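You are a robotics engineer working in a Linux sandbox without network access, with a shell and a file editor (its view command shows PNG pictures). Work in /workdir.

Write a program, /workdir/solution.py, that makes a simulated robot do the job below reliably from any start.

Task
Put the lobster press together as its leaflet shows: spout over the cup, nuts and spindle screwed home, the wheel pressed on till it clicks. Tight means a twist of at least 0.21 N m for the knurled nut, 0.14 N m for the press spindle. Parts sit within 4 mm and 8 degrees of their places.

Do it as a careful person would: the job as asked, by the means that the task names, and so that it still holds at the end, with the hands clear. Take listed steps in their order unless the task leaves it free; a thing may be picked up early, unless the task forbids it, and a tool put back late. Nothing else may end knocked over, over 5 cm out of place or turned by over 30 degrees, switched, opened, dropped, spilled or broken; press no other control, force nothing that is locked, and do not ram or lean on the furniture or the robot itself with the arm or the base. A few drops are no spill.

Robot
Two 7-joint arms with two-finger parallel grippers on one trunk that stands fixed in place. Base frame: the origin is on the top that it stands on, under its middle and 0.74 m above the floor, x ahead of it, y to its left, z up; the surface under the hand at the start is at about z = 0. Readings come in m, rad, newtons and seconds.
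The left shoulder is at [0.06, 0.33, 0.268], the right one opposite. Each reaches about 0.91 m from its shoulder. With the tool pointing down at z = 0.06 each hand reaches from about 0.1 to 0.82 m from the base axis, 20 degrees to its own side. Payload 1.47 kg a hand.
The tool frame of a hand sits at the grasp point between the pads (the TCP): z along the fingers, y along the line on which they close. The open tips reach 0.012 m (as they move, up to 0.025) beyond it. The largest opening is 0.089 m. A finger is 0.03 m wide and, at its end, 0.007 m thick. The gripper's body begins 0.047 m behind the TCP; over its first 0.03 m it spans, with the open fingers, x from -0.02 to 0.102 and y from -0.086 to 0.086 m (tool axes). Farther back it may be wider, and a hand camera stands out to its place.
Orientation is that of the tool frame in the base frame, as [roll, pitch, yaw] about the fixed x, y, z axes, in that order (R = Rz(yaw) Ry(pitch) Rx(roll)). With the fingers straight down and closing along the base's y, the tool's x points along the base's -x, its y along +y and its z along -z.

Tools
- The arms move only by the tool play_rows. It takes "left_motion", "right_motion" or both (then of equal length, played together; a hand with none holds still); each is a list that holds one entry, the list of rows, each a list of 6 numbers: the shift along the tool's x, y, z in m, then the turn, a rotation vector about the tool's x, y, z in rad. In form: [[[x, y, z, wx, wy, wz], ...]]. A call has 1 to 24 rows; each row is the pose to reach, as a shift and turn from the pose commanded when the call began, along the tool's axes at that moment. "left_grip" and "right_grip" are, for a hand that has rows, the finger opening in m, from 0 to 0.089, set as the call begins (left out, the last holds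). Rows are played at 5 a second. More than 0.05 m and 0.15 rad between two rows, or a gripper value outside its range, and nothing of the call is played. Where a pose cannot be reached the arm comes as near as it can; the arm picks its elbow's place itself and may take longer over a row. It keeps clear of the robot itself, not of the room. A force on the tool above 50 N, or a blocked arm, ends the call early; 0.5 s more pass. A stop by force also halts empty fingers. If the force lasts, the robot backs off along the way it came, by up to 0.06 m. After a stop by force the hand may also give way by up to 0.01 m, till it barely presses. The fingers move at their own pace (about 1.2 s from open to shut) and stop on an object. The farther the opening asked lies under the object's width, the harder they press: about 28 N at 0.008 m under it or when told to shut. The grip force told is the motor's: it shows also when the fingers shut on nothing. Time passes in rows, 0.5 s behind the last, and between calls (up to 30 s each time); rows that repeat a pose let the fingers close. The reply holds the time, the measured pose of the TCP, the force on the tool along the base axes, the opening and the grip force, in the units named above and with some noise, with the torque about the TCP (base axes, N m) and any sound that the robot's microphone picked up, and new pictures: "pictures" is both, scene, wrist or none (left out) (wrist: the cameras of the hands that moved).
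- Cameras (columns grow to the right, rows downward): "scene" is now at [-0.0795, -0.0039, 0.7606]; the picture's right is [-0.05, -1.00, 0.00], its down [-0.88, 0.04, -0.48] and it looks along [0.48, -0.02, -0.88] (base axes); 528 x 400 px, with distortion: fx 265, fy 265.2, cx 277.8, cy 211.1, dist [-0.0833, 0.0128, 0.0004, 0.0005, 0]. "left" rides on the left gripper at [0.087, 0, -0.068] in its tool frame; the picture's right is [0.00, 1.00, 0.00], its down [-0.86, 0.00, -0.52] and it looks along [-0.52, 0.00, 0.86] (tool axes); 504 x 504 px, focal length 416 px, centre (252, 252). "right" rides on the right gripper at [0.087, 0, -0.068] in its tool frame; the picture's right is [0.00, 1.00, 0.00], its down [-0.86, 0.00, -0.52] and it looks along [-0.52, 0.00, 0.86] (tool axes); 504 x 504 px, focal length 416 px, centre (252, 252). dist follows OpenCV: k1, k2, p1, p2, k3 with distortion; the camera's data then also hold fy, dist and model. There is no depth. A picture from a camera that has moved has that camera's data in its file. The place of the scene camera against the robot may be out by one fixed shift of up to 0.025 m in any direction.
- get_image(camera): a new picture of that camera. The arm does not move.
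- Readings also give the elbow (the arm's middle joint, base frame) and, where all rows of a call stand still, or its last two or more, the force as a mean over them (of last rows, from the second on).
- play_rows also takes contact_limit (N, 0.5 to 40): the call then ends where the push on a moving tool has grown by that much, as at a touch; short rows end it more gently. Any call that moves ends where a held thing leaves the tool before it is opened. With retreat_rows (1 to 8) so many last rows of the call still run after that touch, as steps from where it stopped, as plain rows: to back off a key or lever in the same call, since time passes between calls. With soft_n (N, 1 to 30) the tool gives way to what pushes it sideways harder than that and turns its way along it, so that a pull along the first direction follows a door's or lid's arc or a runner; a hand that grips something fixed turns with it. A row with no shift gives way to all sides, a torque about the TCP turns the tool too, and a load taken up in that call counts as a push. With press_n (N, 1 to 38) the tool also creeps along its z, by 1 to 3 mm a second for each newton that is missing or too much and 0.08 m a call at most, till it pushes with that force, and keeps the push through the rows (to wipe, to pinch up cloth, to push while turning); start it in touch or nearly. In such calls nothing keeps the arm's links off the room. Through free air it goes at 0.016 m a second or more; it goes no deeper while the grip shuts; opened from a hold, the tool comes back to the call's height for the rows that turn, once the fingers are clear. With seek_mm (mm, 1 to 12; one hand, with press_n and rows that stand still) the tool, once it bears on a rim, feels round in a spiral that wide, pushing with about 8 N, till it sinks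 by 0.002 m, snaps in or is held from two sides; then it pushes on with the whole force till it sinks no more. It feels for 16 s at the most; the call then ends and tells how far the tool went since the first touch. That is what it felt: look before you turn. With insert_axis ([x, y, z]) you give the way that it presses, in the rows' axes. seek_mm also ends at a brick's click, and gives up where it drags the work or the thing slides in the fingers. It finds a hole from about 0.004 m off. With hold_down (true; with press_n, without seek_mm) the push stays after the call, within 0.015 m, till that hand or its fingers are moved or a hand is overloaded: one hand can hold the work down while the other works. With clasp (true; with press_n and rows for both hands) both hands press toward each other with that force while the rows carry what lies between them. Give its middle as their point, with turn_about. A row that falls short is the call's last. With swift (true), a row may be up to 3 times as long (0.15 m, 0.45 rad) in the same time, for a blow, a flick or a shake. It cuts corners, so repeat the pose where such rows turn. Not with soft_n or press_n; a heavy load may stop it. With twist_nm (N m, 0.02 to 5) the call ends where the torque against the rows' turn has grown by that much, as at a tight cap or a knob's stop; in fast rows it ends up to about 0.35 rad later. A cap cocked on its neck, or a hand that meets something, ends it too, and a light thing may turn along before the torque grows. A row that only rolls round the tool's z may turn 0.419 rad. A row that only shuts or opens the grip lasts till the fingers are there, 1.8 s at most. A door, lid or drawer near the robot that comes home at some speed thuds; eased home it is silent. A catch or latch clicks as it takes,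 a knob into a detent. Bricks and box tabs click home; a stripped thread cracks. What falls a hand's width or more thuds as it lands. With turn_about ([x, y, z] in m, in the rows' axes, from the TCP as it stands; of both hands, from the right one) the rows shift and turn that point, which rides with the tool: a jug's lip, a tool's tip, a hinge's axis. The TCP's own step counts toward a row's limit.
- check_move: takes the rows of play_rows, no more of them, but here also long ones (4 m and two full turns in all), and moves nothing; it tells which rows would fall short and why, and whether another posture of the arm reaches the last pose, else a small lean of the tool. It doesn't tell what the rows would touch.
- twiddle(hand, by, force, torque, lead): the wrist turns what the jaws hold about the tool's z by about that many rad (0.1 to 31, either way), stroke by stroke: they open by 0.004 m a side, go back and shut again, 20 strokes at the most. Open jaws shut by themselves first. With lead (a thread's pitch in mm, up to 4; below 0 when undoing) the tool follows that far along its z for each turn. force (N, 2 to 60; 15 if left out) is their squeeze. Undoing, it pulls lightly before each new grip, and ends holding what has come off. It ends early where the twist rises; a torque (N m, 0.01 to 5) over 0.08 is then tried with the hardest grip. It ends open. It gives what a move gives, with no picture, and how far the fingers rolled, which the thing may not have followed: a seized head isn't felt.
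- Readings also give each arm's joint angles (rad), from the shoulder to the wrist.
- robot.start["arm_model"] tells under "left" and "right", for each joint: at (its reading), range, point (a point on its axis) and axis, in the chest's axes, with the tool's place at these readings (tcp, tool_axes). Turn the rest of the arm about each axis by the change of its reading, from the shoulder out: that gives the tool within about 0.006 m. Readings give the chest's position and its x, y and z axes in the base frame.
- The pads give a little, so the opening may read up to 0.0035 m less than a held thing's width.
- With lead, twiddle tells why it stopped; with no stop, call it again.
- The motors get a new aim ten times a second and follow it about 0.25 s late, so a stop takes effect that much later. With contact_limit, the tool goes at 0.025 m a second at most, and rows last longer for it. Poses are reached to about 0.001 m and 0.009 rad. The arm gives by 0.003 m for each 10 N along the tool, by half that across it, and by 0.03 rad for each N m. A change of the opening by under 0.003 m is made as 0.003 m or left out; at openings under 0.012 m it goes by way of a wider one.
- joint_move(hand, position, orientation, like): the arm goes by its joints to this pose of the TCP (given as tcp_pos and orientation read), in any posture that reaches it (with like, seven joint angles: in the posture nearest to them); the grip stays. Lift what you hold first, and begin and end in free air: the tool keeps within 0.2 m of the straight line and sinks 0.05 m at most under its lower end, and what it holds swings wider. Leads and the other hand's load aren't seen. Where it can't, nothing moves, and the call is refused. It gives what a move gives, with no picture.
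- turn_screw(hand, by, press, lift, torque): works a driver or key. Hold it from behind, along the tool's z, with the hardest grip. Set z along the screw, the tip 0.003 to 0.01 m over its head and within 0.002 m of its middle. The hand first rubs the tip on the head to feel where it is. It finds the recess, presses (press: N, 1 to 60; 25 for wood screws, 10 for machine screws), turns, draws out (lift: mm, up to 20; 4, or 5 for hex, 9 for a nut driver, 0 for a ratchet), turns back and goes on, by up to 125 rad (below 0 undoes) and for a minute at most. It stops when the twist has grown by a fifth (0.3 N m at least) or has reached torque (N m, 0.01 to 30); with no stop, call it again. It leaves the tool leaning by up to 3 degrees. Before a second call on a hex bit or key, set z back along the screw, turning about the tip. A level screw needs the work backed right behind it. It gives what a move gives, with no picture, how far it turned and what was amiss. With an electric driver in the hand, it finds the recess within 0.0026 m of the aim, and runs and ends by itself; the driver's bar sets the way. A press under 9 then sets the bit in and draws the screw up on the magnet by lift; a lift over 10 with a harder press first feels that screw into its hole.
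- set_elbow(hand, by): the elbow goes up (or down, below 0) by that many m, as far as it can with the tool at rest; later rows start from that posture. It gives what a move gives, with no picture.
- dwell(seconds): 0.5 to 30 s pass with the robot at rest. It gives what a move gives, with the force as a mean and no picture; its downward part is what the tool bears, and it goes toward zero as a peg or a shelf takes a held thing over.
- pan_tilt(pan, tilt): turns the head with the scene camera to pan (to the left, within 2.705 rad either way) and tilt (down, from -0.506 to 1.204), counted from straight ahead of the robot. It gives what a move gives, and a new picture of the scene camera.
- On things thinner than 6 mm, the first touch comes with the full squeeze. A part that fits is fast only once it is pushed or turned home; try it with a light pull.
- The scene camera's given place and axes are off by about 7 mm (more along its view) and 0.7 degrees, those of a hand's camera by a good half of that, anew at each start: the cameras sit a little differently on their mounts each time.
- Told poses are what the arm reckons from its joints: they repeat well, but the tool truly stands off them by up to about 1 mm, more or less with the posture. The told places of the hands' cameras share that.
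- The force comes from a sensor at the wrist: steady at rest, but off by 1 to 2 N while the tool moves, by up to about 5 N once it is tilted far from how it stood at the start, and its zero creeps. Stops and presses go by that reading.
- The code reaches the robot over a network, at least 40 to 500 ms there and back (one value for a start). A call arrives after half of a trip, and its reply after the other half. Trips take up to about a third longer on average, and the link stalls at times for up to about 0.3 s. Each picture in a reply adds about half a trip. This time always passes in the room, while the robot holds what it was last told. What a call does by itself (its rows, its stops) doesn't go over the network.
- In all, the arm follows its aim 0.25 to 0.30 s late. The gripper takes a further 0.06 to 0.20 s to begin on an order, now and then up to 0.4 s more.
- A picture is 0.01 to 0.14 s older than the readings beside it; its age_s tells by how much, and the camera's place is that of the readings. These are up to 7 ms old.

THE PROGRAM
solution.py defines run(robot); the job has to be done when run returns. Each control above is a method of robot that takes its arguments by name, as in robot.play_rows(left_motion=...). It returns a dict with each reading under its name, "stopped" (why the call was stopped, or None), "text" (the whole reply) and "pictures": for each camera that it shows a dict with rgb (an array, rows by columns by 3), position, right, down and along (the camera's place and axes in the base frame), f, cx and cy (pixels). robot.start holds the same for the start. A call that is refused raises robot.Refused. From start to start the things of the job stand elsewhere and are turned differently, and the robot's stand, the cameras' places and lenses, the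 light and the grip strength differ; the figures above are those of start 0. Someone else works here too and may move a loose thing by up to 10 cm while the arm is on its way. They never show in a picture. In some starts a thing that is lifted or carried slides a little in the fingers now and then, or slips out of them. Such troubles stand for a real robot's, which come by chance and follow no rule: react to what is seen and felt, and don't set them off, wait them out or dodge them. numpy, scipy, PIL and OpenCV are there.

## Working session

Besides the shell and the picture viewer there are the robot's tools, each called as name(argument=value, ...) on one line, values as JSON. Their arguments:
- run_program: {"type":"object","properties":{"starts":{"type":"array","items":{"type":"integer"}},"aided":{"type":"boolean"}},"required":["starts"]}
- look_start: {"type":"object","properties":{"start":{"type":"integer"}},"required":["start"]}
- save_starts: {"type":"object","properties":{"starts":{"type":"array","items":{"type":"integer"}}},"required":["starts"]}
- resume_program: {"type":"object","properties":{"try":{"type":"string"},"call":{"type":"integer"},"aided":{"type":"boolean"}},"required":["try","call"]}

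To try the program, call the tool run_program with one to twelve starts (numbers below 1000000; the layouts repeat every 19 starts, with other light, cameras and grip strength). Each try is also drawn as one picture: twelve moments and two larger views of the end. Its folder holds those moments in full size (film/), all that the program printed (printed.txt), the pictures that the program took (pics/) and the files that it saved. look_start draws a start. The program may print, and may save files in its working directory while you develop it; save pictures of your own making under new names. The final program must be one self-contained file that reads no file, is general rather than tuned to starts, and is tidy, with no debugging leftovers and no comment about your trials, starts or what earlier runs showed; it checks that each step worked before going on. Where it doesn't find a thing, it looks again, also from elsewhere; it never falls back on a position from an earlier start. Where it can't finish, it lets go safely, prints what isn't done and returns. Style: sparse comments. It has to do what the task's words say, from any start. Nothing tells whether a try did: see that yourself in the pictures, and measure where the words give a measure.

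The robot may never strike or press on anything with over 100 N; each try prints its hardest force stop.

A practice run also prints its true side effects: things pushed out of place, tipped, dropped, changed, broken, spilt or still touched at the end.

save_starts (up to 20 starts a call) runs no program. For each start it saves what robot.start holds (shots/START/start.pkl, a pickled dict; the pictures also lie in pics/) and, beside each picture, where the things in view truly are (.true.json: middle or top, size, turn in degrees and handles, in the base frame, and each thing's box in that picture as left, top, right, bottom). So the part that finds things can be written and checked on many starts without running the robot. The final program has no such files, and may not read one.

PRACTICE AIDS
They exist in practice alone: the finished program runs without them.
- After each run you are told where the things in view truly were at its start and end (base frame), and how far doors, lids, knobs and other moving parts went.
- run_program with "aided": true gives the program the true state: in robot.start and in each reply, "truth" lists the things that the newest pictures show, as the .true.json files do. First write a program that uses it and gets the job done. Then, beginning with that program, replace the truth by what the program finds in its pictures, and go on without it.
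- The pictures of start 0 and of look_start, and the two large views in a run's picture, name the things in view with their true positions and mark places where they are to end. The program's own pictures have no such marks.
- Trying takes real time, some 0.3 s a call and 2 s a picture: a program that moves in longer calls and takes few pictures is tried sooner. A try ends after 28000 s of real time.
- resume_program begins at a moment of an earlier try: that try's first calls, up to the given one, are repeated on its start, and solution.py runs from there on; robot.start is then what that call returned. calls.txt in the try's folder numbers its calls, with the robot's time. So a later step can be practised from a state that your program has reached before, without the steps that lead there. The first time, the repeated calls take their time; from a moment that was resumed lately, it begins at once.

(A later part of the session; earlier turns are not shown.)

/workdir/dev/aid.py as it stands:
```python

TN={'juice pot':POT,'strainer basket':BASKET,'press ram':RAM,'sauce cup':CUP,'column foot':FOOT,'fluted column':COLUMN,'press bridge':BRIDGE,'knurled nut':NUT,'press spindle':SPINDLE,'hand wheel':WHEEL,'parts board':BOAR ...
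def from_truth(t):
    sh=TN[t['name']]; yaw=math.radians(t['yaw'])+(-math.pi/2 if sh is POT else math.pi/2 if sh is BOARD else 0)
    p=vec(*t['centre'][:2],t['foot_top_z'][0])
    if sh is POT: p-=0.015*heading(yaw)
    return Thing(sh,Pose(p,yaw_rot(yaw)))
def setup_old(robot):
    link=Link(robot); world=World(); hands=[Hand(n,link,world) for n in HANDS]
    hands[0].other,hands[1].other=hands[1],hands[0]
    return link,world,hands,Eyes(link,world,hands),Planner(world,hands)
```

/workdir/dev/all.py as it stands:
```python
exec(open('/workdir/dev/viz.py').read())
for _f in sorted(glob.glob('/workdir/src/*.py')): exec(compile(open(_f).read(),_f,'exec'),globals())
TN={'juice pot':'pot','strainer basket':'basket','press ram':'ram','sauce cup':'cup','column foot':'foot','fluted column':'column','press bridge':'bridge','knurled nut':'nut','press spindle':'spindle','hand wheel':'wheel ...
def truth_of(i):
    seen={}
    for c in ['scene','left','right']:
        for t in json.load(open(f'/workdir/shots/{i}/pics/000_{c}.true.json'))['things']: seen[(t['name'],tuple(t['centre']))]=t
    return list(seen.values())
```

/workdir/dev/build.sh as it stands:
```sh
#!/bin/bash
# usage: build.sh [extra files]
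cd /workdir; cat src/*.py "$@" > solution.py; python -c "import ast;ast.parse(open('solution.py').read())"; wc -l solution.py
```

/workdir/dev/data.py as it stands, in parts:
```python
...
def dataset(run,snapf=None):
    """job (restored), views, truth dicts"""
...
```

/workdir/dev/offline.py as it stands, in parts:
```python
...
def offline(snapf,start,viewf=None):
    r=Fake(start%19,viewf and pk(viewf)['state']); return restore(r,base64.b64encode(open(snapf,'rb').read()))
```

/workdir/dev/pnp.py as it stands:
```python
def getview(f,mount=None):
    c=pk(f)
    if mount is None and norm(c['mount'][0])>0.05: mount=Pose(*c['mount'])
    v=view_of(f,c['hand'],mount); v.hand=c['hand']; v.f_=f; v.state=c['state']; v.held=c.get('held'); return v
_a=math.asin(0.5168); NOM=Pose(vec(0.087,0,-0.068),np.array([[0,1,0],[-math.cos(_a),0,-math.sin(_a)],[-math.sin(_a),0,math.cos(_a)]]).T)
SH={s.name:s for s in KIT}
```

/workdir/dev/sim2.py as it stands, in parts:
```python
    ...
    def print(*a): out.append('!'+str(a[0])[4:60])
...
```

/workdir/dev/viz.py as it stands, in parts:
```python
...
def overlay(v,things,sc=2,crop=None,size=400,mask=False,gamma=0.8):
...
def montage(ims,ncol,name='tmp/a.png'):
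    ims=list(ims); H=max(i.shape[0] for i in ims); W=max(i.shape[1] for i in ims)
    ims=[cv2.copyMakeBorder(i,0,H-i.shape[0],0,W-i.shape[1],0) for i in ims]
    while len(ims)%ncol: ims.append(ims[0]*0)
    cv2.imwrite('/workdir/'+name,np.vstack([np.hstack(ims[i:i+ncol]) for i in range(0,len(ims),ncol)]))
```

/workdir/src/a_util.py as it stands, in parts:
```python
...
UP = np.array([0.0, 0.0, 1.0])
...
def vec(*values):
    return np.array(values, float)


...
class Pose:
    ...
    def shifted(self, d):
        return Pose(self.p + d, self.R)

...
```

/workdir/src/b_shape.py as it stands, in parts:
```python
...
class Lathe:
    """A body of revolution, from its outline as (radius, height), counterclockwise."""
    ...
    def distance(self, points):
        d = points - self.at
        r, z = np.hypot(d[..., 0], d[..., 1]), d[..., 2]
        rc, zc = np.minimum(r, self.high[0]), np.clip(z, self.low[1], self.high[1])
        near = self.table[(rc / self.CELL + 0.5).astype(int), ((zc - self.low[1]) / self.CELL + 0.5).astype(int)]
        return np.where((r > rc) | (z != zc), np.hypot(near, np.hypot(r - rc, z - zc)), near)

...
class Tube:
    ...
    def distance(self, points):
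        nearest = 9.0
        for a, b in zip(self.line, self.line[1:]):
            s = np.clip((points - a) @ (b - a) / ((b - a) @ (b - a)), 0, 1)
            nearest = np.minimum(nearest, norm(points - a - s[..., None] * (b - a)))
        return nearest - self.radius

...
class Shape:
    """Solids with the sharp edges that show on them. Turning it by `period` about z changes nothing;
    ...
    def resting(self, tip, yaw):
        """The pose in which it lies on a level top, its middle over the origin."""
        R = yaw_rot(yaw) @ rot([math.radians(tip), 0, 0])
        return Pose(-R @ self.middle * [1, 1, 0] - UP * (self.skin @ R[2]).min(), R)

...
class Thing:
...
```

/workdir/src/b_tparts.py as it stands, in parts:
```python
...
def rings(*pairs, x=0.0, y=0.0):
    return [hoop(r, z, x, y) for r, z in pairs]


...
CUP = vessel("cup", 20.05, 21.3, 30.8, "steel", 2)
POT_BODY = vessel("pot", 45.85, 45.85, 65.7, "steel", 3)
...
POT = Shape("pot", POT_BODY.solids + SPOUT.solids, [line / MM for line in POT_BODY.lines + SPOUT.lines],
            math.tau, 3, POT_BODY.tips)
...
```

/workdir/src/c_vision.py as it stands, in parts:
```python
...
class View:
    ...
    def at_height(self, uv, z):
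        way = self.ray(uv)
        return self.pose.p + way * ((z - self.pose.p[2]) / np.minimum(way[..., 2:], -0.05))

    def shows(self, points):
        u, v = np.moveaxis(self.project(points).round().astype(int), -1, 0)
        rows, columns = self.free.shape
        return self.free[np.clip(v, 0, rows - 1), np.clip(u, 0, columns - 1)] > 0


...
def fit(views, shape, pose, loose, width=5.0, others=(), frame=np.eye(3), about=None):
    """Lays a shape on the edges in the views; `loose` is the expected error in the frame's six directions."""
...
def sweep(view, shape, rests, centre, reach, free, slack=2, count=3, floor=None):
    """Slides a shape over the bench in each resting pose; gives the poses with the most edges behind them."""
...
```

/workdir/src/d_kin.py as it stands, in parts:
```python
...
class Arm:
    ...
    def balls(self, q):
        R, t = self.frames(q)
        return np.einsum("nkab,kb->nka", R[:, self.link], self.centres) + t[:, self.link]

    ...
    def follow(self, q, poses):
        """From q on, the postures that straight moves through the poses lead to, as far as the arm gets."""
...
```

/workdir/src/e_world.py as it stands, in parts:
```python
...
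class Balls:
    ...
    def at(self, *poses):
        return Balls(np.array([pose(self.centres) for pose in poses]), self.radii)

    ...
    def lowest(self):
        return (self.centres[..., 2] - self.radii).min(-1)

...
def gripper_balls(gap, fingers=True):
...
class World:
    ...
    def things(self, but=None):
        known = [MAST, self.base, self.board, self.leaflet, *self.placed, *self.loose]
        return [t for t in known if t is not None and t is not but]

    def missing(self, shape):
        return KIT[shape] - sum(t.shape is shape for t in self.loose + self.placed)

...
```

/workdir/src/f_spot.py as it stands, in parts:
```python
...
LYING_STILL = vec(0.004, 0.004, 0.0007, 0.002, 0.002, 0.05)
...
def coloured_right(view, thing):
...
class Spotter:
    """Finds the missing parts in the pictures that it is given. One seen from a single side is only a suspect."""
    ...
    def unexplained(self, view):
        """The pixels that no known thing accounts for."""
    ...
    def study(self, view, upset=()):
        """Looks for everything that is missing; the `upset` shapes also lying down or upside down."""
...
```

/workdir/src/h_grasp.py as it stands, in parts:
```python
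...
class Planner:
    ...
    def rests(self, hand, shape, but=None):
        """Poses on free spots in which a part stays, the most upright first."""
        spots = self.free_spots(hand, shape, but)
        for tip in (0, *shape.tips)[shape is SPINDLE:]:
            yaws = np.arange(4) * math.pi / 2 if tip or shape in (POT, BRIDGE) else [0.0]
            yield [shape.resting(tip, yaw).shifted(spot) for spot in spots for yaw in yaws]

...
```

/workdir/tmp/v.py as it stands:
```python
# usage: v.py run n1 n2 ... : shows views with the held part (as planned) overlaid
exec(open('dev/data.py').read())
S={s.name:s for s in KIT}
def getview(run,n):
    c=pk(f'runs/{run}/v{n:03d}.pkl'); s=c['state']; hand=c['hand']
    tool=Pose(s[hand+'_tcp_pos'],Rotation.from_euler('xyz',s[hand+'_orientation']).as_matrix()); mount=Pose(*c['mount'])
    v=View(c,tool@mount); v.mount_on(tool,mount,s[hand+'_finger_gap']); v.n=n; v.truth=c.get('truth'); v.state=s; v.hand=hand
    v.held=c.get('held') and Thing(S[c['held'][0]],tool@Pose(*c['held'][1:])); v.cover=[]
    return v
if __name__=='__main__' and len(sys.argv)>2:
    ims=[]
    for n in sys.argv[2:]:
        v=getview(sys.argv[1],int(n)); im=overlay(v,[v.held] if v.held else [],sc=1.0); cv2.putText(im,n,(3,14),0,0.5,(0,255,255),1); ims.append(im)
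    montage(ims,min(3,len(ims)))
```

View /workdir/tmp/b.png

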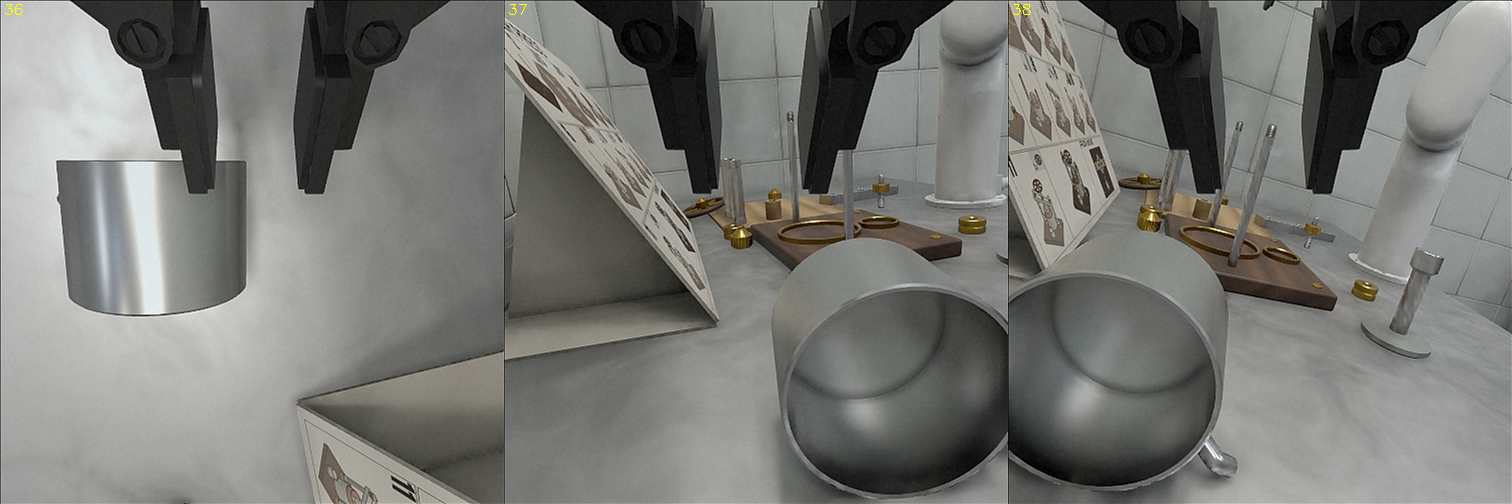

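View /workdir/tmp/a.png

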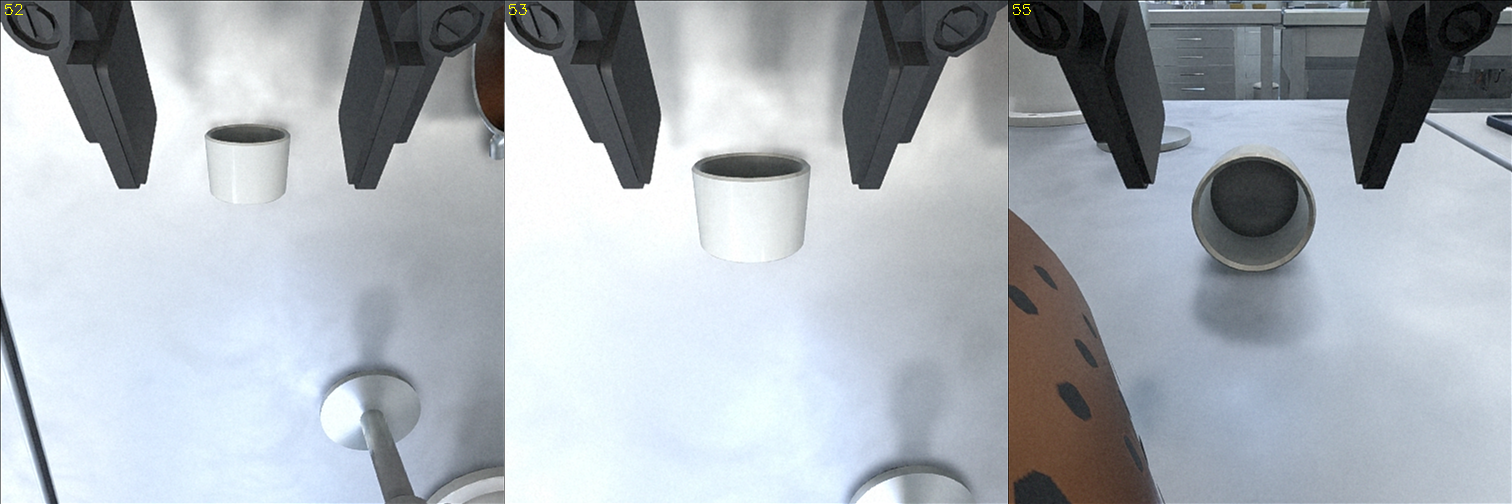

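```bash
cd /workdir && cat > tmp/t41.py <<'E'
exec(open('tmp/v.py').read())
def log(*a): pass
for snapf,n in (('s243',53),('s251',55)):
    job,more=offline(f'runs/029_start11/{snapf}.pkl',11,f'runs/029_start11/v{n:03d}.pkl'); h=job.hands[0]; w=job.world
    t=h.pose; print(t.p,t.R.round(2),h.gap,h.q)
    for d in (0,0.01,0.02,0.028):
        p=t.shifted(t.axis*d*0.8-UP*0.01*min(1,d/0.01)); b=gripper_balls(h.gap).at(p); q=h.arm.follow(h.q,[p])[-1:]
        L=Balls(h.arm.balls(q)[:,9:],h.arm.radii[9:])
        print(d,'low',(b.lowest()*1000).round(1),(L.lowest()*1000).round(1),[(x.shape.name,round(1000*(x.distance(b.centres[0])-b.radii).min(),1),round(1000*(x.distance(L.centres[0])-L.radii).min(),1)) for x in w.things() if (x.distance(b.centres[0])-b.radii).min()<0.04 or (x.distance(L.centres[0])-L.radii).min()<0.04])
E
python tmp/t41.py; python - <<'E'
from PIL import Image
import glob
ims=[Image.open(f'/workdir/runs/029_start{i}/film.png') for i in (3,6,14)]
print([i.size for i in ims])
o=Image.new('RGB',(ims[0].width*3//2,500))
for k,i in enumerate(ims):
    w,h=i.size; o.paste(i.crop((w//2,h-500,w,h)),(k*w//2,0))
o.thumbnail((1500,600)); o.save('/workdir/tmp/a.png')
E
```

```text
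[0.4089 0.5399 0.0639] [[-0.64  0.   -0.77]
 [ 0.01  1.   -0.01]
 [ 0.77 -0.01 -0.64]] 0.056 [ 0.131  0.806 -0.628  1.653  0.045  1.606  2.588]
0 low [38.9] [148.5] [('pot', np.float64(32.5), np.float64(140.7)), ('cup', np.float64(15.6), np.float64(183.8))]
0.01 low [23.8] [133.4] [('pot', np.float64(31.2), np.float64(128.8)), ('cup', np.float64(6.7), np.float64(169.5))]
0.02 low [18.7] [128.3] [('pot', np.float64(31.9), np.float64(122.8)), ('cup', np.float64(4.1), np.float64(161.5))]
0.028 low [14.7] [124.2] [('pot', np.float64(33.1), np.float64(118.1)), ('cup', np.float64(3.6), np.float64(155.1))]
[0.4053 0.5414 0.0665] [[ 0.86  0.01 -0.51]
 [ 0.   -1.   -0.01]
 [-0.51  0.01 -0.86]] 0.056 [-0.075  0.436 -0.391  2.    -0.068  1.227 -0.431]
0 low [40.8] [195.4] [('pot', np.float64(38.4), np.float64(151.5)), ('cup', np.float64(16.0), np.float64(182.9))]
0.01 low [23.9] [178.5] [('pot', np.float64(34.2), np.float64(137.9)), ('cup', np.float64(6.4), np.float64(166.5))]
0.02 low [17.1] [171.7] [('pot', np.float64(33.8), np.float64(131.8)), ('cup', np.float64(3.8), np.float64(158.6))]
0.028 low [11.6] [166.2] [('pot', np.float64(33.8), np.float64(127.0)), ('cup', np.float64(3.0), np.float64(152.2))]
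[(1280, 1000), (1280, 1000), (1280, 1000)]
```

View /workdir/tmp/a.png

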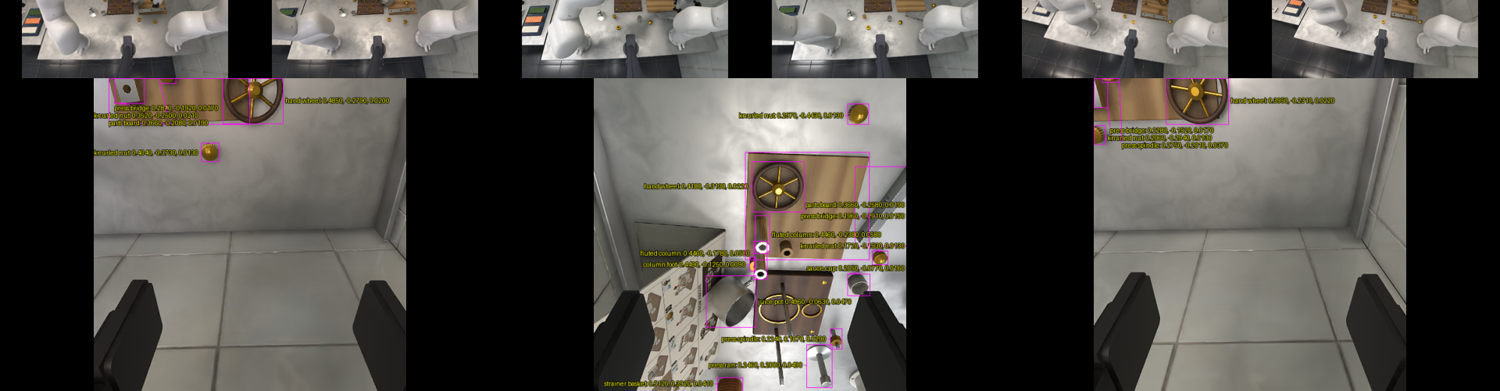

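```bash
cd /workdir && cat > tmp/probe.py <<'E'


def run(robot):
    def P(s): return Pose(s['left_tcp_pos'], Rotation.from_euler('xyz', s['left_orientation']).as_matrix())
    def show(r): print(r['left_tcp_pos'], r['left_contact_force'], r['left_torque'], r.get('stopped'), [t['centre'] for t in r.get('truth') or [] if 'cup' in t['name']])
    s = robot.start; show(s); t = P(s)
    for k in range(8):
        d = (t.axis * 0.018 - UP * 0.01) / 6 @ t.R
        show(robot.play_rows(left_motion=[[[*d, 0, 0, 0]] * 3], contact_limit=8, pictures='wrist' if k % 4 == 3 else 'none'))
E
dev/build.sh tmp/probe.py
```

```text
2273 solution.py
```

resume_program(try="029_start11", call=249, aided=true)

```text
start 11: the program ran to its end; ended at 486 s after 8 calls; force stops 0; side effects: none; picture: runs/030_start11/film.png
truly, at the start (base frame, m): juice pot middle [0.302, 0.256, 0.033], turned 84.0 degrees; strainer basket middle [0.445, 0.374, 0.041], turned 180.0 degrees; press ram middle [0.183, 0.45, 0.049], turned 61.0 degrees; sauce cup middle [0.47, 0.114, 0.016], turned -129.0 degrees; column foot middle [0.209, 0.138, 0.009], turned -166.0 degrees; fluted column middle [0.446, -0.078, 0.058], turned -90.0 degrees; column foot middle [0.389, -0.346, 0.009], turned 56.0 degrees; fluted column middle [0.446, -0.138, 0.058], turned -90.0 degrees; press bridge middle [0.146, -0.048, 0.009], turned 64.0 degrees; knurled nut middle [0.187, -0.248, 0.013], turned 124.0 degrees; knurled nut middle [0.243, -0.336, 0.013], turned -133.0 degrees; press spindle middle [0.351, -0.013, 0.029], turned 82.0 degrees; hand wheel middle [0.418, -0.213, 0.022], turned -90.0 degrees; lobster press leaflet middle [0.628, 0.132, 0.133], turned -89.0 degrees; parts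 board middle [0.366, -0.158, 0.019], turned -90.0 degrees
truly, at the end (base frame, m): juice pot middle [0.42, 0.392, 0.038], turned -179.0 degrees; strainer basket middle [0.531, 0.492, 0.041], turned 127.0 degrees; press ram middle [0.183, 0.45, 0.049], turned 61.0 degrees; sauce cup middle [0.369, 0.54, 0.022], turned -78.0 degrees; column foot middle [0.209, 0.138, 0.009], turned -166.0 degrees; fluted column middle [0.446, -0.078, 0.058], turned -90.0 degrees; column foot middle [0.389, -0.346, 0.009], turned 56.0 degrees; fluted column middle [0.446, -0.138, 0.058], turned -90.0 degrees; press bridge middle [0.146, -0.039, 0.009], turned 58.0 degrees; knurled nut middle [0.187, -0.248, 0.013], turned 124.0 degrees; knurled nut middle [0.243, -0.336, 0.013], turned -133.0 degrees; press spindle middle [0.351, -0.013, 0.029], turned 82.0 degrees; hand wheel middle [0.418, -0.213, 0.022], turned -90.0 degrees; spinach layer middle [0.314, 0.84, 0.013], turned -90.0 degrees; salmon layer middle [0.236, 0.84, 0.013], turned -90.0 degrees; fillet tray middle [0.236, 0.84, 0.005], turned -90.0 degrees
[0.4087, 0.5398, 0.0637] [0.3, 2.7, -0.1] [-0.21, 0.08, 0.28] None [[0.369, 0.54, 0.022]]
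[0.4069, 0.5406, 0.0608] [0.8, 3.3, 1.6] [-0.25, -0.07, 0.34] None [[0.369, 0.54, 0.022]]
[0.4052, 0.5411, 0.0585] [0.5, 3.6, 2.6] [-0.26, -0.21, 0.38] None [[0.369, 0.54, 0.022]]
[0.4027, 0.5412, 0.0554] [1.0, 4.5, 5.0] [-0.32, -0.39, 0.46] None [[0.369, 0.54, 0.022]]
[0.3991, 0.5392, 0.049] [0.4, 1.7, -1.4] [-0.16, 0.21, 0.17] None [[0.369, 0.54, 0.022]]
[0.3971, 0.5404, 0.0457] [0.5, 2.1, -1.1] [-0.2, 0.19, 0.23] None [[0.369, 0.54, 0.022]]
[0.3946, 0.5397, 0.0421] [0.4, 2.1, -1.3] [-0.2, 0.19, 0.22] None [[0.369, 0.54, 0.022]]
[0.3923, 0.5398, 0.0386] [0.4, 1.6, -1.2] [-0.15, 0.19, 0.17] None [[0.369, 0.54, 0.022]]
[0.3899, 0.5393, 0.0347] [0.6, 1.8, -1.1] [-0.17, 0.21, 0.2] None [[0.369, 0.54, 0.022]]
```

```bash
cd /workdir && grep FAIL tmp/sim2_a.txt | grep -v "the pot could" | sed -E 's/^(.{50}).*(.{330})$/\1 ... \2/'; echo; wc -l tmp/sim2_b.txt; grep FAIL tmp/sim2_b.txt | cut -c1-50; cat dev/sim.py | head -70
```

```text
4 11 FAIL the foot could not be put in place | bas ... . bask l0.5 0s; foot r3.3 l0.6 !foot: DROP90 [-186. -139.]. foot r3.4 l0.8 !foot: DROP0 [-198. -205.]. foot r3.6 l0.6 12s; foot l3.2 l0.2 !foot: the foot had to be set down elsewhere first. foot l2.7 l0.2 !foot: is no longer where it was. foot l4.7 l0.3 !foot: the foot had to be set down elsewhere first. foot l2.7 l0.2 | cpu 143
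12 11 FAIL the bridge could not be put in place | foot r3.1 l0.8 !foot: DROP0 [ -33. -454.]. 6s; foot r5.0 l0.6 SHORT !foot: doesn't go into its place. foot l6.6 l0.6 5s; colu l0.6 !column: is no longer where it was. colu l0.7 1s; brid r3.6 l0.6 !bridge: DROP90 [ -91. -239.]. !bridge: can't be grasped where it seems to be. !bridge: is not in sight. | cpu 23
13 11 FAIL the nut could not be put in place | bask l2.3 !basket: is no longer where it was. bask l2.4 5s; nut l0.2 !nut: is no longer where it was. nut l1.4 l0.4 !nut: DROP140 [-272. -351.]. nut l3.2 l0.6 9s; !nut: can't be grasped where it seems to be. !nut: is not in sight. | cpu 31
15 12 FAIL the column could not be put in place | foot l3.2 l0.8 !foot: is no longer where it was. foot l3.4 l0.8 7s; colu r0.2 !column: DROP0 [  26. -208.]. !column: is no longer where it was. !column: DROP90 [  31. -207.]. colu r0.3 5s; !column: can't be grasped where it seems to be. !column: is not in sight. | cpu 25
14 13 FAIL the bridge could not be put in place | cup l2.8 l0.4 !cup: is no longer where it was. cup r2.0 8s; bask l0.4 !basket: DROP89 [ 18. 407.]. bask l2.9 l1.0 2s; brid l0.8 !bridge: is no longer where it was. brid l0.7 !bridge: DROP90 [ -32. -219.]. !bridge: can't be grasped where it seems to be. !bridge: is not in sight. | cpu 20
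18 13 FAIL the foot could not be put in place | pot l0.5 !pot: DROP0 [ 54. 160.]. pot l0.3 1s; foot r3.3 l0.6 !foot: DROP90 [-206. -103.]. foot r3.6 l0.6 7s; foot r3.3 l0.6 !foot: is no longer where it was. !foot: can't be grasped where it seems to be. !foot: is not in sight. | cpu 22

34 tmp/sim2_b.txt
4 11 FAIL the foot could not be put in place | bas
12 11 FAIL the bridge could not be put in place | 
13 11 FAIL the nut could not be put in place | bas
15 11 FAIL the pot could not be put in place | pot
4 12 FAIL the pot could not be put in place | pot 
# kinematic dry run of planning and routing from the true layout
exec(open('/workdir/dev/data.py').read())
def first_snap(n):
    for d in sorted(glob.glob('/workdir/runs/0[2-9]*_start*'),reverse=True):
        f=sorted(glob.glob(d+'/s[0-9]*.pkl'))
        if int(d.split('start')[1])%19==n%19 and f and len(pk(f[0])['loose'])==13: return pk(f[0])
def setup(n,jitter=None):
    r=Fake(n); job=Job(r); w=job.world; st=job.link.state; H={h.name:h for h in job.hands}; stats=dict(jm=0,rows=0,rrt=0,len=0.0)
    job.link.call=lambda *a,**k: 1/0
    job.eyes.find_press(); w.doubt=0.0
    def setq(h,q):
        st[h.name+'_joint angles']=q; p=h.arm.tool(q); st[h.name+'_tcp_pos']=p.p; st[h.name+'_orientation']=Rotation.from_matrix(p.R).as_euler('xyz')
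    def call(control,**k):
        job.link.sounds.append('')
        if control=='joint_move':
            h=H[k['hand']]; stats['jm']+=1; stats['len']+=norm((h.q-k['like'])*Router.LEVERS); setq(h,np.array(k['like']))
        elif control=='play_rows':
            stats['rows']+=1
            for n,h in H.items():
                if n+'_motion' in k:
                    p=h.pose; path=h.arm.follow(h.q,[p@Pose(r[:3],rot(r[3:])) for r in k[n+'_motion'][0]]); setq(h,path[-1])
                    if n+'_grip' in k: st[n+'_finger_gap']=k[n+'_grip']
        return {}
    job.link.call=call
    d=first_snap(n)
    if d:
        S={s.name:s for s in [*KIT,BASE,BOARD,LEAFLET]}; T=lambda t:t and Thing(S[t[0]],Pose(*t[1]))
        w.base,w.board,w.leaflet,w.loose=T(d['base']),T(d['board']),T(d['leaflet']),[T(t) for t in d['loose']]
    for t in () if d else truth_of(n):
        if t['name']=='lobster press leaflet': pass
        elif t['name']=='parts board': w.board=from_truth(t)
        else:
            th=from_truth(t)
            if t['tilt']>50: th.pose=th.shape.resting(74,0.3).shifted(vec(*t['centre'][:2],0))
            w.loose.append(th)
    for h in job.hands: h.site=w.base.pose; setq(h,h.q)
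    return job,stats
_ex=Router.explore
def dry(n,jitter=0):
    job,stats=setup(n); w=job.world; out=[]; rng=np.random.default_rng(jitter)
    def ex(self,*a):
        t0=time.process_time(); r=_ex(self,*a); out.append(f'<rrt {time.process_time()-t0:.1f}s {r and len(r)}>'); return r
    Router.explore=ex
    if jitter:
        sp=Spotter(w)
        for t in rng.permutation(w.loose)[:6]:
            for _ in range(20):
                c=Thing(t.shape,t.pose.turned(yaw_rot(rng.uniform(-1,1))).shifted(rng.uniform(0.06,0.1)*heading(rng.uniform(0,7))))
                f=w.floor(c.dots)
                if np.ptp(f)==0 and sp.overlap(c,t)<0.009 and min(h.trunk().distance(c.dots).min() for h in job.hands)>0.02:
                    c.pose=sp.laid_flat(c)
                    if sp.overlap(Thing(c.shape,c.pose.raised(0.012)),t)<-0.003: t.pose=c.pose; break
    def carry(plan,lead):
        h,part=plan.hand,plan.part; h.other.park()
        h.travel(backed(plan.tool,0.11),[backed(plan.tool,0.03),plan.tool],grip=plan.opening)
        s=h.move(backed(plan.tool,0.04)) or h.move(plan.tool)
        if s: out.append('SHORT')
        h.grip(plan.grasp.width); h.held,h.pinch=Thing(part.shape,h.pose.inv()@part.pose),h.gap; w.loose.remove(part); h.lift()
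        end=plan.grasp.on(plan.goal,plan.end_spin); h.travel(end.raised(lead+HOVER),[end])
        if h.move(end): out.append('SHORT')
        job.let_go(h,plan.release)
    def shift(plan): out.append(f'[early {plan.part.shape.name} {plan.hand.name[0]}{plan.cost:.1f}]'); carry(plan,0.0); w.loose.append(Thing(plan.part.shape,plan.goal))
    job.shift=shift; t00=time.process_time()
    try:
        job.hands[1].park(); job.make_room()
        for step in STEPS:
            t0=time.process_time()
            for k in range(4 if any(t.shape is step.shape for t in w.loose) else 0):
                plan,direct=job.choose(step); lean=angle(plan.grasp.tool.axis,-UP)
                out.append(f"{plan.part.shape.name[:4]} {plan.hand.name[0]}{plan.cost:.1f}"+(f" l{lean:.1f}" if lean>0.01 else '')+('' if direct else ' STAGE'))
```

```bash
cd /workdir && for i in 3 6 14 10; do grep -E "search views|DROPPED (pot|cup)" runs/029_start$i/log.txt | grep -B1 "found None" | cut -c1-150; ls runs/029_start$i/s*.pkl | tr '\n' ' ' | sed 's/runs[^ ]*\///g'; echo; done; cat dev/viz.py | head -40; cat dev/offline.py
```

```text
  search views 24 31 cpu 19.475 t 318.1 [] missing ['pot']
DROPPED pot from 0.15 true [([0.382, -0.08, 0.049], 44)] found None
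s031.pkl s053.pkl s075.pkl s097.pkl s146.pkl s193.pkl s235.pkl s281.pkl 
  search views 36 43 cpu 19.525 t 471.4 [] missing ['pot']
DROPPED pot from 0.06 true [([0.496, -0.063, 0.047], 45)] found None
s032.pkl s055.pkl s078.pkl s101.pkl s123.pkl s145.pkl s170.pkl s211.pkl s253.pkl 
  search views 12 19 cpu 25.75 t 172.3 [] missing ['pot']
DROPPED pot from 0.13 true [([0.443, 0.391, 0.053], 90)] found None
s034.pkl s073.pkl s114.pkl s158.pkl s203.pkl s245.pkl s252.pkl s261.pkl s265.pkl s291.pkl 
  search views 51 58 cpu 16.696 t 579.9 [] missing ['cup']
DROPPED cup from 0.13 true [([0.283, 0.344, 0.016], 180)] found None
s034.pkl s057.pkl s082.pkl s099.pkl s124.pkl s146.pkl s161.pkl s184.pkl s209.pkl s231.pkl s273.pkl 
import pickle,time,sys,json,glob,os
def load(files):
    for f in files: exec(open('/workdir/src/'+f).read(),globals())
def pk(f): return pickle.load(open(f,'rb'))
def view_of(f,hand,mount=None):
    c=pk(f); s=c['state']
    tool=Pose(s[hand+'_tcp_pos'],Rotation.from_euler('xyz',s[hand+'_orientation']).as_matrix())
    mount=mount or tool.inv()@told_pose(c); v=View(c,tool@mount); v.mount_on(tool,mount,s[hand+'_finger_gap']); v.told=told_pose(c); v.cover=[]; v.truth=c.get('truth'); return v
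def overlay(v,things,sc=2,crop=None,size=400,mask=False,gamma=0.8):
    if crop is not None:
        uv=v.project(crop.pose(crop.shape.skin)); c=(uv.min(0)+uv.max(0))/2; half=min(np.ptp(uv,axis=0).max()*0.6+6,252)
        sc=size/2/half; M=np.array([[-sc,0,size/2+sc*c[0]],[0,-sc,size/2+sc*c[1]]]); dim=(size,size)
    else:
        h,w=v.rgb.shape[:2]; dim=(int(w*sc),int(h*sc))
        M=np.array([[-sc,0,dim[0]-sc/2],[0,-sc,dim[1]-sc/2]]) if v.tool is not None else np.array([[sc,0,0],[0,sc,0.]])
    src=(255*(v.rgb[:,:,::-1]/255.)**gamma).astype(np.uint8)
    if mask: src[v.free==0]=src[v.free==0]//2+np.array([80,0,0],np.uint8)
    im=cv2.warpAffine(src,M,dim,flags=cv2.INTER_CUBIC)
    for t in things:
        tr=Trace(v,t.shape,t.pose,3)
        if not len(tr.uv): continue
        s=tr.support(t.pose); U=tr.uv@M[:,:2].T+M[:,2]
        for p,q in zip(U,s): cv2.circle(im,(int(p[0]*16),int(p[1]*16)),14,(0,255,0) if q>0.4 else (0,0,255),-1,cv2.LINE_AA,4)
        cv2.putText(im,f'{t.shape.name} {t.score:.2f}',(3,14) if crop is not None else tuple(U.min(0).astype(int)),0,0.45,(255,255,0),1)
    return im
def montage(ims,ncol,name='tmp/a.png'):
    ims=list(ims); H=max(i.shape[0] for i in ims); W=max(i.shape[1] for i in ims)
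    ims=[cv2.copyMakeBorder(i,0,H-i.shape[0],0,W-i.shape[1],0) for i in ims]
    while len(ims)%ncol: ims.append(ims[0]*0)
    cv2.imwrite('/workdir/'+name,np.vstack([np.hstack(ims[i:i+ncol]) for i in range(0,len(ims),ncol)]))
import base64
exec(open('/workdir/dev/hooks.py').read().replace("open('log.txt','a',buffering=1)","sys.stdout").replace("def print(*a)","def _noprint(*a)"))
class Fake:
    class Refused(Exception): pass
    def __init__(s,start,state=None):
        s.start=pk(f'/workdir/shots/{start}/start.pkl'); s.pics=s.start['pictures']
        if state: s.start.update(state)
    def get_image(s,camera): return {'pictures':s.pics}
def offline(snapf,start,viewf=None):
    r=Fake(start%19,viewf and pk(viewf)['state']); return restore(r,base64.b64encode(open(snapf,'rb').read()))
```

```bash
cd /workdir && cat > tmp/t42.py <<'E'
exec(open('dev/data.py').read())
def log(*a): pass
CASES=[('029_start3','s097',24,31,POT),('029_start6','s170',36,43,POT),('029_start14','s034',12,19,POT),('029_start10','s231',51,58,CUP)]
ims=[]
for run,sn,a,b,shape in CASES:
    job,views,truth=dataset(run,f'runs/{run}/{sn}.pkl'); w=job.world
    w.loose=[t for t in w.loose if t.shape is not shape]; sp=Spotter(w); t0=time.process_time(); k=0
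    for v in views[a-1:b]:
        sp.views.append(v); sp.study(v,[shape]); T=[t for t in v.truth if TN.get(t['name']) is shape]
        got=[t for t in w.loose+sp.suspects if t.shape is shape]
        print(run,v.n,[(t['centre'],t['tilt']) for t in T],[((t.middle*1000).round(),round(math.degrees(t.tilt)),round(t.score,2),t in w.loose) for t in got])
        if T and k<2 and v.shows(vec(*T[0]['centre'])):
            k+=1; ims.append(overlay(v,got,crop=Thing(shape,Pose(vec(*T[0]['centre'])-shape.middle)),size=300))
        if not w.missing(shape): break
    print('cpu',time.process_time()-t0)
montage(ims,4)
E
python tmp/t42.py | sed 's/np.float64//g; s/array//g'
```

```text
029_start3 24 [([0.382, -0.08, 0.049], 44)] []
029_start3 25 [([0.382, -0.08, 0.049], 44)] []
029_start3 26 [([0.382, -0.08, 0.049], 44)] []
029_start3 27 [([0.382, -0.08, 0.049], 44)] []
029_start3 28 [([0.382, -0.08, 0.049], 44)] []
029_start3 29 [([0.382, -0.08, 0.049], 44)] []
029_start3 30 [([0.382, -0.08, 0.049], 44)] []
029_start3 31 [([0.382, -0.08, 0.049], 44)] []
cpu 10.662844417
029_start6 36 [([0.496, -0.063, 0.047], 45)] []
029_start6 37 [([0.496, -0.063, 0.047], 45)] []
029_start6 38 [([0.496, -0.063, 0.047], 45)] []
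029_start6 39 [([0.496, -0.063, 0.047], 45)] []
029_start6 40 [([0.496, -0.063, 0.047], 45)] []
029_start6 41 [([0.496, -0.063, 0.047], 45)] []
029_start6 42 [([0.496, -0.063, 0.047], 45)] []
029_start6 43 [([0.496, -0.063, 0.047], 45)] []
cpu 10.828506306000001
029_start14 12 [([0.443, 0.39, 0.054], 90)] [(([440., 388.,  54.]), 90, (0.7), False)]
029_start14 13 [([0.443, 0.391, 0.053], 90)] [(([440., 388.,  54.]), 90, (0.7), False)]
029_start14 14 [([0.443, 0.391, 0.053], 90)] [(([440., 388.,  54.]), 90, (0.7), False)]
029_start14 15 [([0.443, 0.391, 0.053], 90)] [(([440., 388.,  54.]), 90, (0.7), False)]
029_start14 16 [([0.443, 0.391, 0.053], 90)] [(([440., 388.,  54.]), 90, (0.7), False)]
029_start14 17 [([0.443, 0.391, 0.053], 90)] [(([440., 388.,  54.]), 90, (0.7), False)]
029_start14 18 [([0.443, 0.391, 0.053], 90)] [(([440., 388.,  54.]), 90, (0.7), False)]
029_start14 19 [([0.443, 0.391, 0.053], 90)] [(([440., 388.,  54.]), 90, (0.7), False)]
cpu 17.524588988999994
029_start10 51 [([0.283, 0.344, 0.016], 180)] []
029_start10 52 [([0.283, 0.344, 0.016], 180)] [(([-58., 406.,  21.]), 89, (0.62), False)]
029_start10 53 [([0.283, 0.344, 0.016], 180)] [(([-58., 406.,  21.]), 89, (0.62), False)]
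029_start10 54 [([0.283, 0.344, 0.016], 180)] [(([-58., 406.,  21.]), 89, (0.62), False)]
029_start10 55 [([0.283, 0.344, 0.016], 180)] [(([-58., 406.,  21.]), 89, (0.62), False)]
029_start10 56 [([0.283, 0.344, 0.016], 180)] [(([-58., 406.,  21.]), 89, (0.62), False)]
029_start10 57 [([0.283, 0.344, 0.016], 180)] [(([-58., 406.,  21.]), 89, (0.62), False)]
029_start10 58 [([0.283, 0.344, 0.016], 180)] [(([-58., 406.,  21.]), 89, (0.62), False), (([ -70., -241.,   24.]), 66, (0.65), False)]
cpu 7.5611901859999975
```

View /workdir/tmp/a.png

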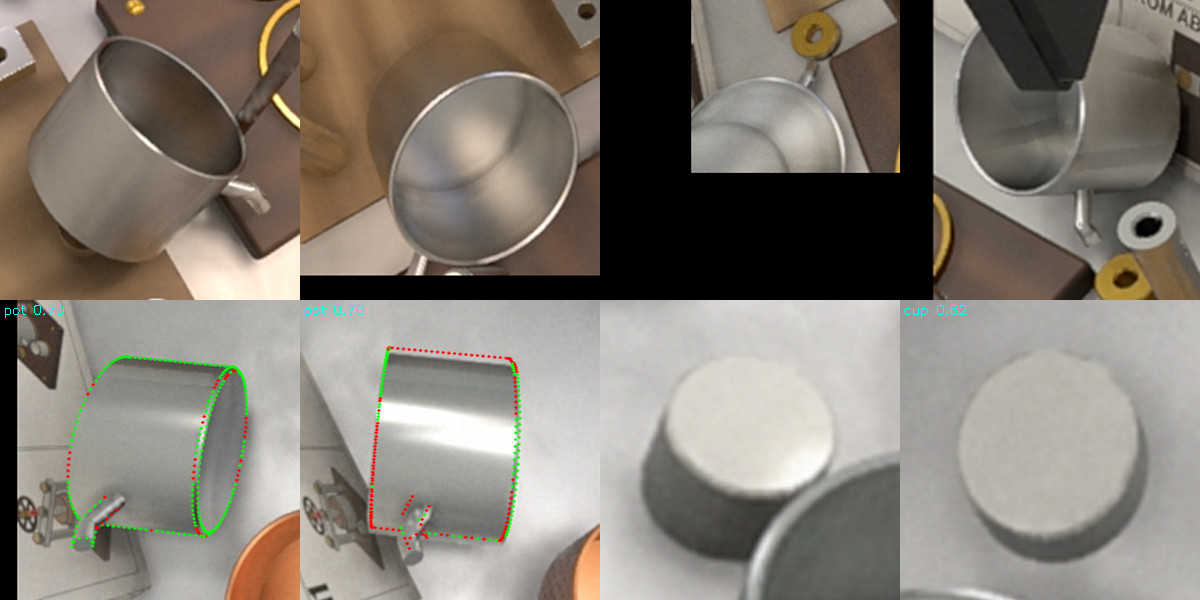

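```bash
cd /workdir && cat > tmp/t43.py <<'E'
exec(open('dev/data.py').read())
def log(*a): pass
job,views,truth=dataset('029_start10','runs/029_start10/s231.pkl'); w=job.world
w.loose=[t for t in w.loose if t.shape is not CUP]; sp=Spotter(w); ims=[]
P=CUP.resting(180,0).shifted(vec(0.283,0.344,0))
for v in views[50:58]:
    if v.shows(P(CUP.dots)).mean()>0.5:
        f=fit([v],CUP,P,LYING_STILL,4,w.things()); free=sp.unexplained(v)
        h=sweep(v,CUP,[CUP.resting(180,0)],P.p,0.03,free,3,1)[0]
        H=sweep(v,CUP,CUP.rests((0,89,180),9*0.4/416),v.at_height(v.centre-[0,30],0),0.3,free,3,4,w.floor)
        print(v.n,round(f.score,2),round(f.seen,2),round(h.score,2),(h.middle*1000).round(),[(round(x.score,2),(x.middle*1000).round()[:2].tolist()) for x in H],coloured_right(v,f)); ims.append(overlay(v,[f],crop=f,size=300))
montage(ims,4)
E
python tmp/t43.py
```

```text
51 0.58 0.9 0.43 [281. 342.  15.] [(0.44, [282.0, 343.0]), (0.28, [23.0, 484.0]), (0.27, [13.0, 497.0]), (0.27, [-20.0, 313.0])] True
52 0.55 1.0 0.58 [282. 343.  15.] [(0.54, [281.0, 344.0]), (0.32, [-66.0, 408.0]), (0.31, [-69.0, 432.0]), (0.29, [-52.0, 401.0])] True
56 0.52 0.71 0.38 [282. 345.  15.] [(0.38, [284.0, 344.0]), (0.21, [314.0, 360.0]), (0.14, [317.0, 334.0]), (0.11, [552.0, 330.0])] True
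```

View /workdir/tmp/a.png

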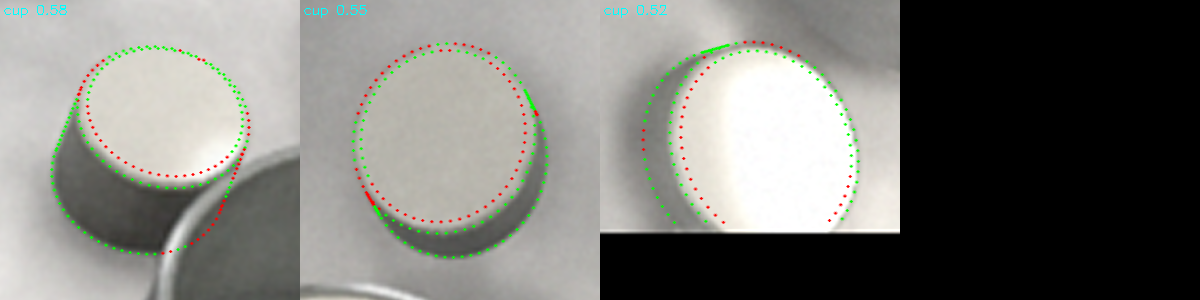

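```bash
cd /workdir && cat > tmp/t44.py <<'E'
exec(open('tmp/v.py').read())
for shape,name,foot,rim,h,step in ((CUP,'sauce cup',20.05,21.3,30.8,2),(POT_BODY,'juice pot',45.85,45.85,65.7,3)):
  for tilt in (180,90):
    VS=[]
    for d in sorted(glob.glob('runs/029_*')):
        for f in sorted(glob.glob(d+'/v*.pkl')):
            c=pk(f); t=next((t for t in c.get('truth') or [] if t['name']==name and abs(t.get('tilt',0)-tilt)<(2 if tilt==180 else 7)),None)
            if t and tilt==180:
                v=getview(d[5:],int(f[-7:-4])); p=vec(*t['centre'])*[1,1,0]
                H=sweep(v,shape,[shape.resting(180,0)],p,0.03,v.free,3,1)
                if H and H[0].score>0.3 and v.shows(H[0].dots).mean()>0.8 and not v.held: VS.append((v,H[0].pose))
    if not VS: continue
    VS=VS[:14]; print(name,len(VS))
    for c,which in itertools.product((1,1.6,2,2.5),((1,2),(1,),(2,))):
        o=[(0,0),(foot-c,0),(foot,c),(rim,h),(rim-2.45,h),(foot-2.35,3.8),(0,3.8)]
        s=Shape('b',[Lathe(o)],rings(*[o[i] for i in (*which,3,4,5)]),0,step); r=[fit([v],s,p,LYING_STILL,4).score for v,p in VS]
        print(c,which,round(np.mean(r),3),round(min(r),3),end='; ')
    print()
E
python tmp/t44.py
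```

```text
sauce cup 10
1 (1, 2) 0.723 0.61; 1 (1,) 0.758 0.651; 1 (2,) 0.751 0.606; 1.6 (1, 2) 0.642 0.574; 1.6 (1,) 0.642 0.584; 1.6 (2,) 0.763 0.621; 2 (1, 2) 0.608 0.532; 2 (1,) 0.547 0.41; 2 (2,) 0.768 0.624; 2.5 (1, 2) 0.596 0.518; 2.5 (1,) 0.506 0.387; 2.5 (2,) 0.766 0.623; 
juice pot 5
1 (1, 2) 0.641 0.585; 1 (1,) 0.634 0.52; 1 (2,) 0.626 0.551; 1.6 (1, 2) 0.624 0.564; 1.6 (1,) 0.641 0.556; 1.6 (2,) 0.621 0.551; 2 (1, 2) 0.603 0.558; 2 (1,) 0.61 0.533; 2 (2,) 0.621 0.554; 2.5 (1, 2) 0.539 0.508; 2.5 (1,) 0.527 0.493; 2.5 (2,) 0.62 0.562; 
```

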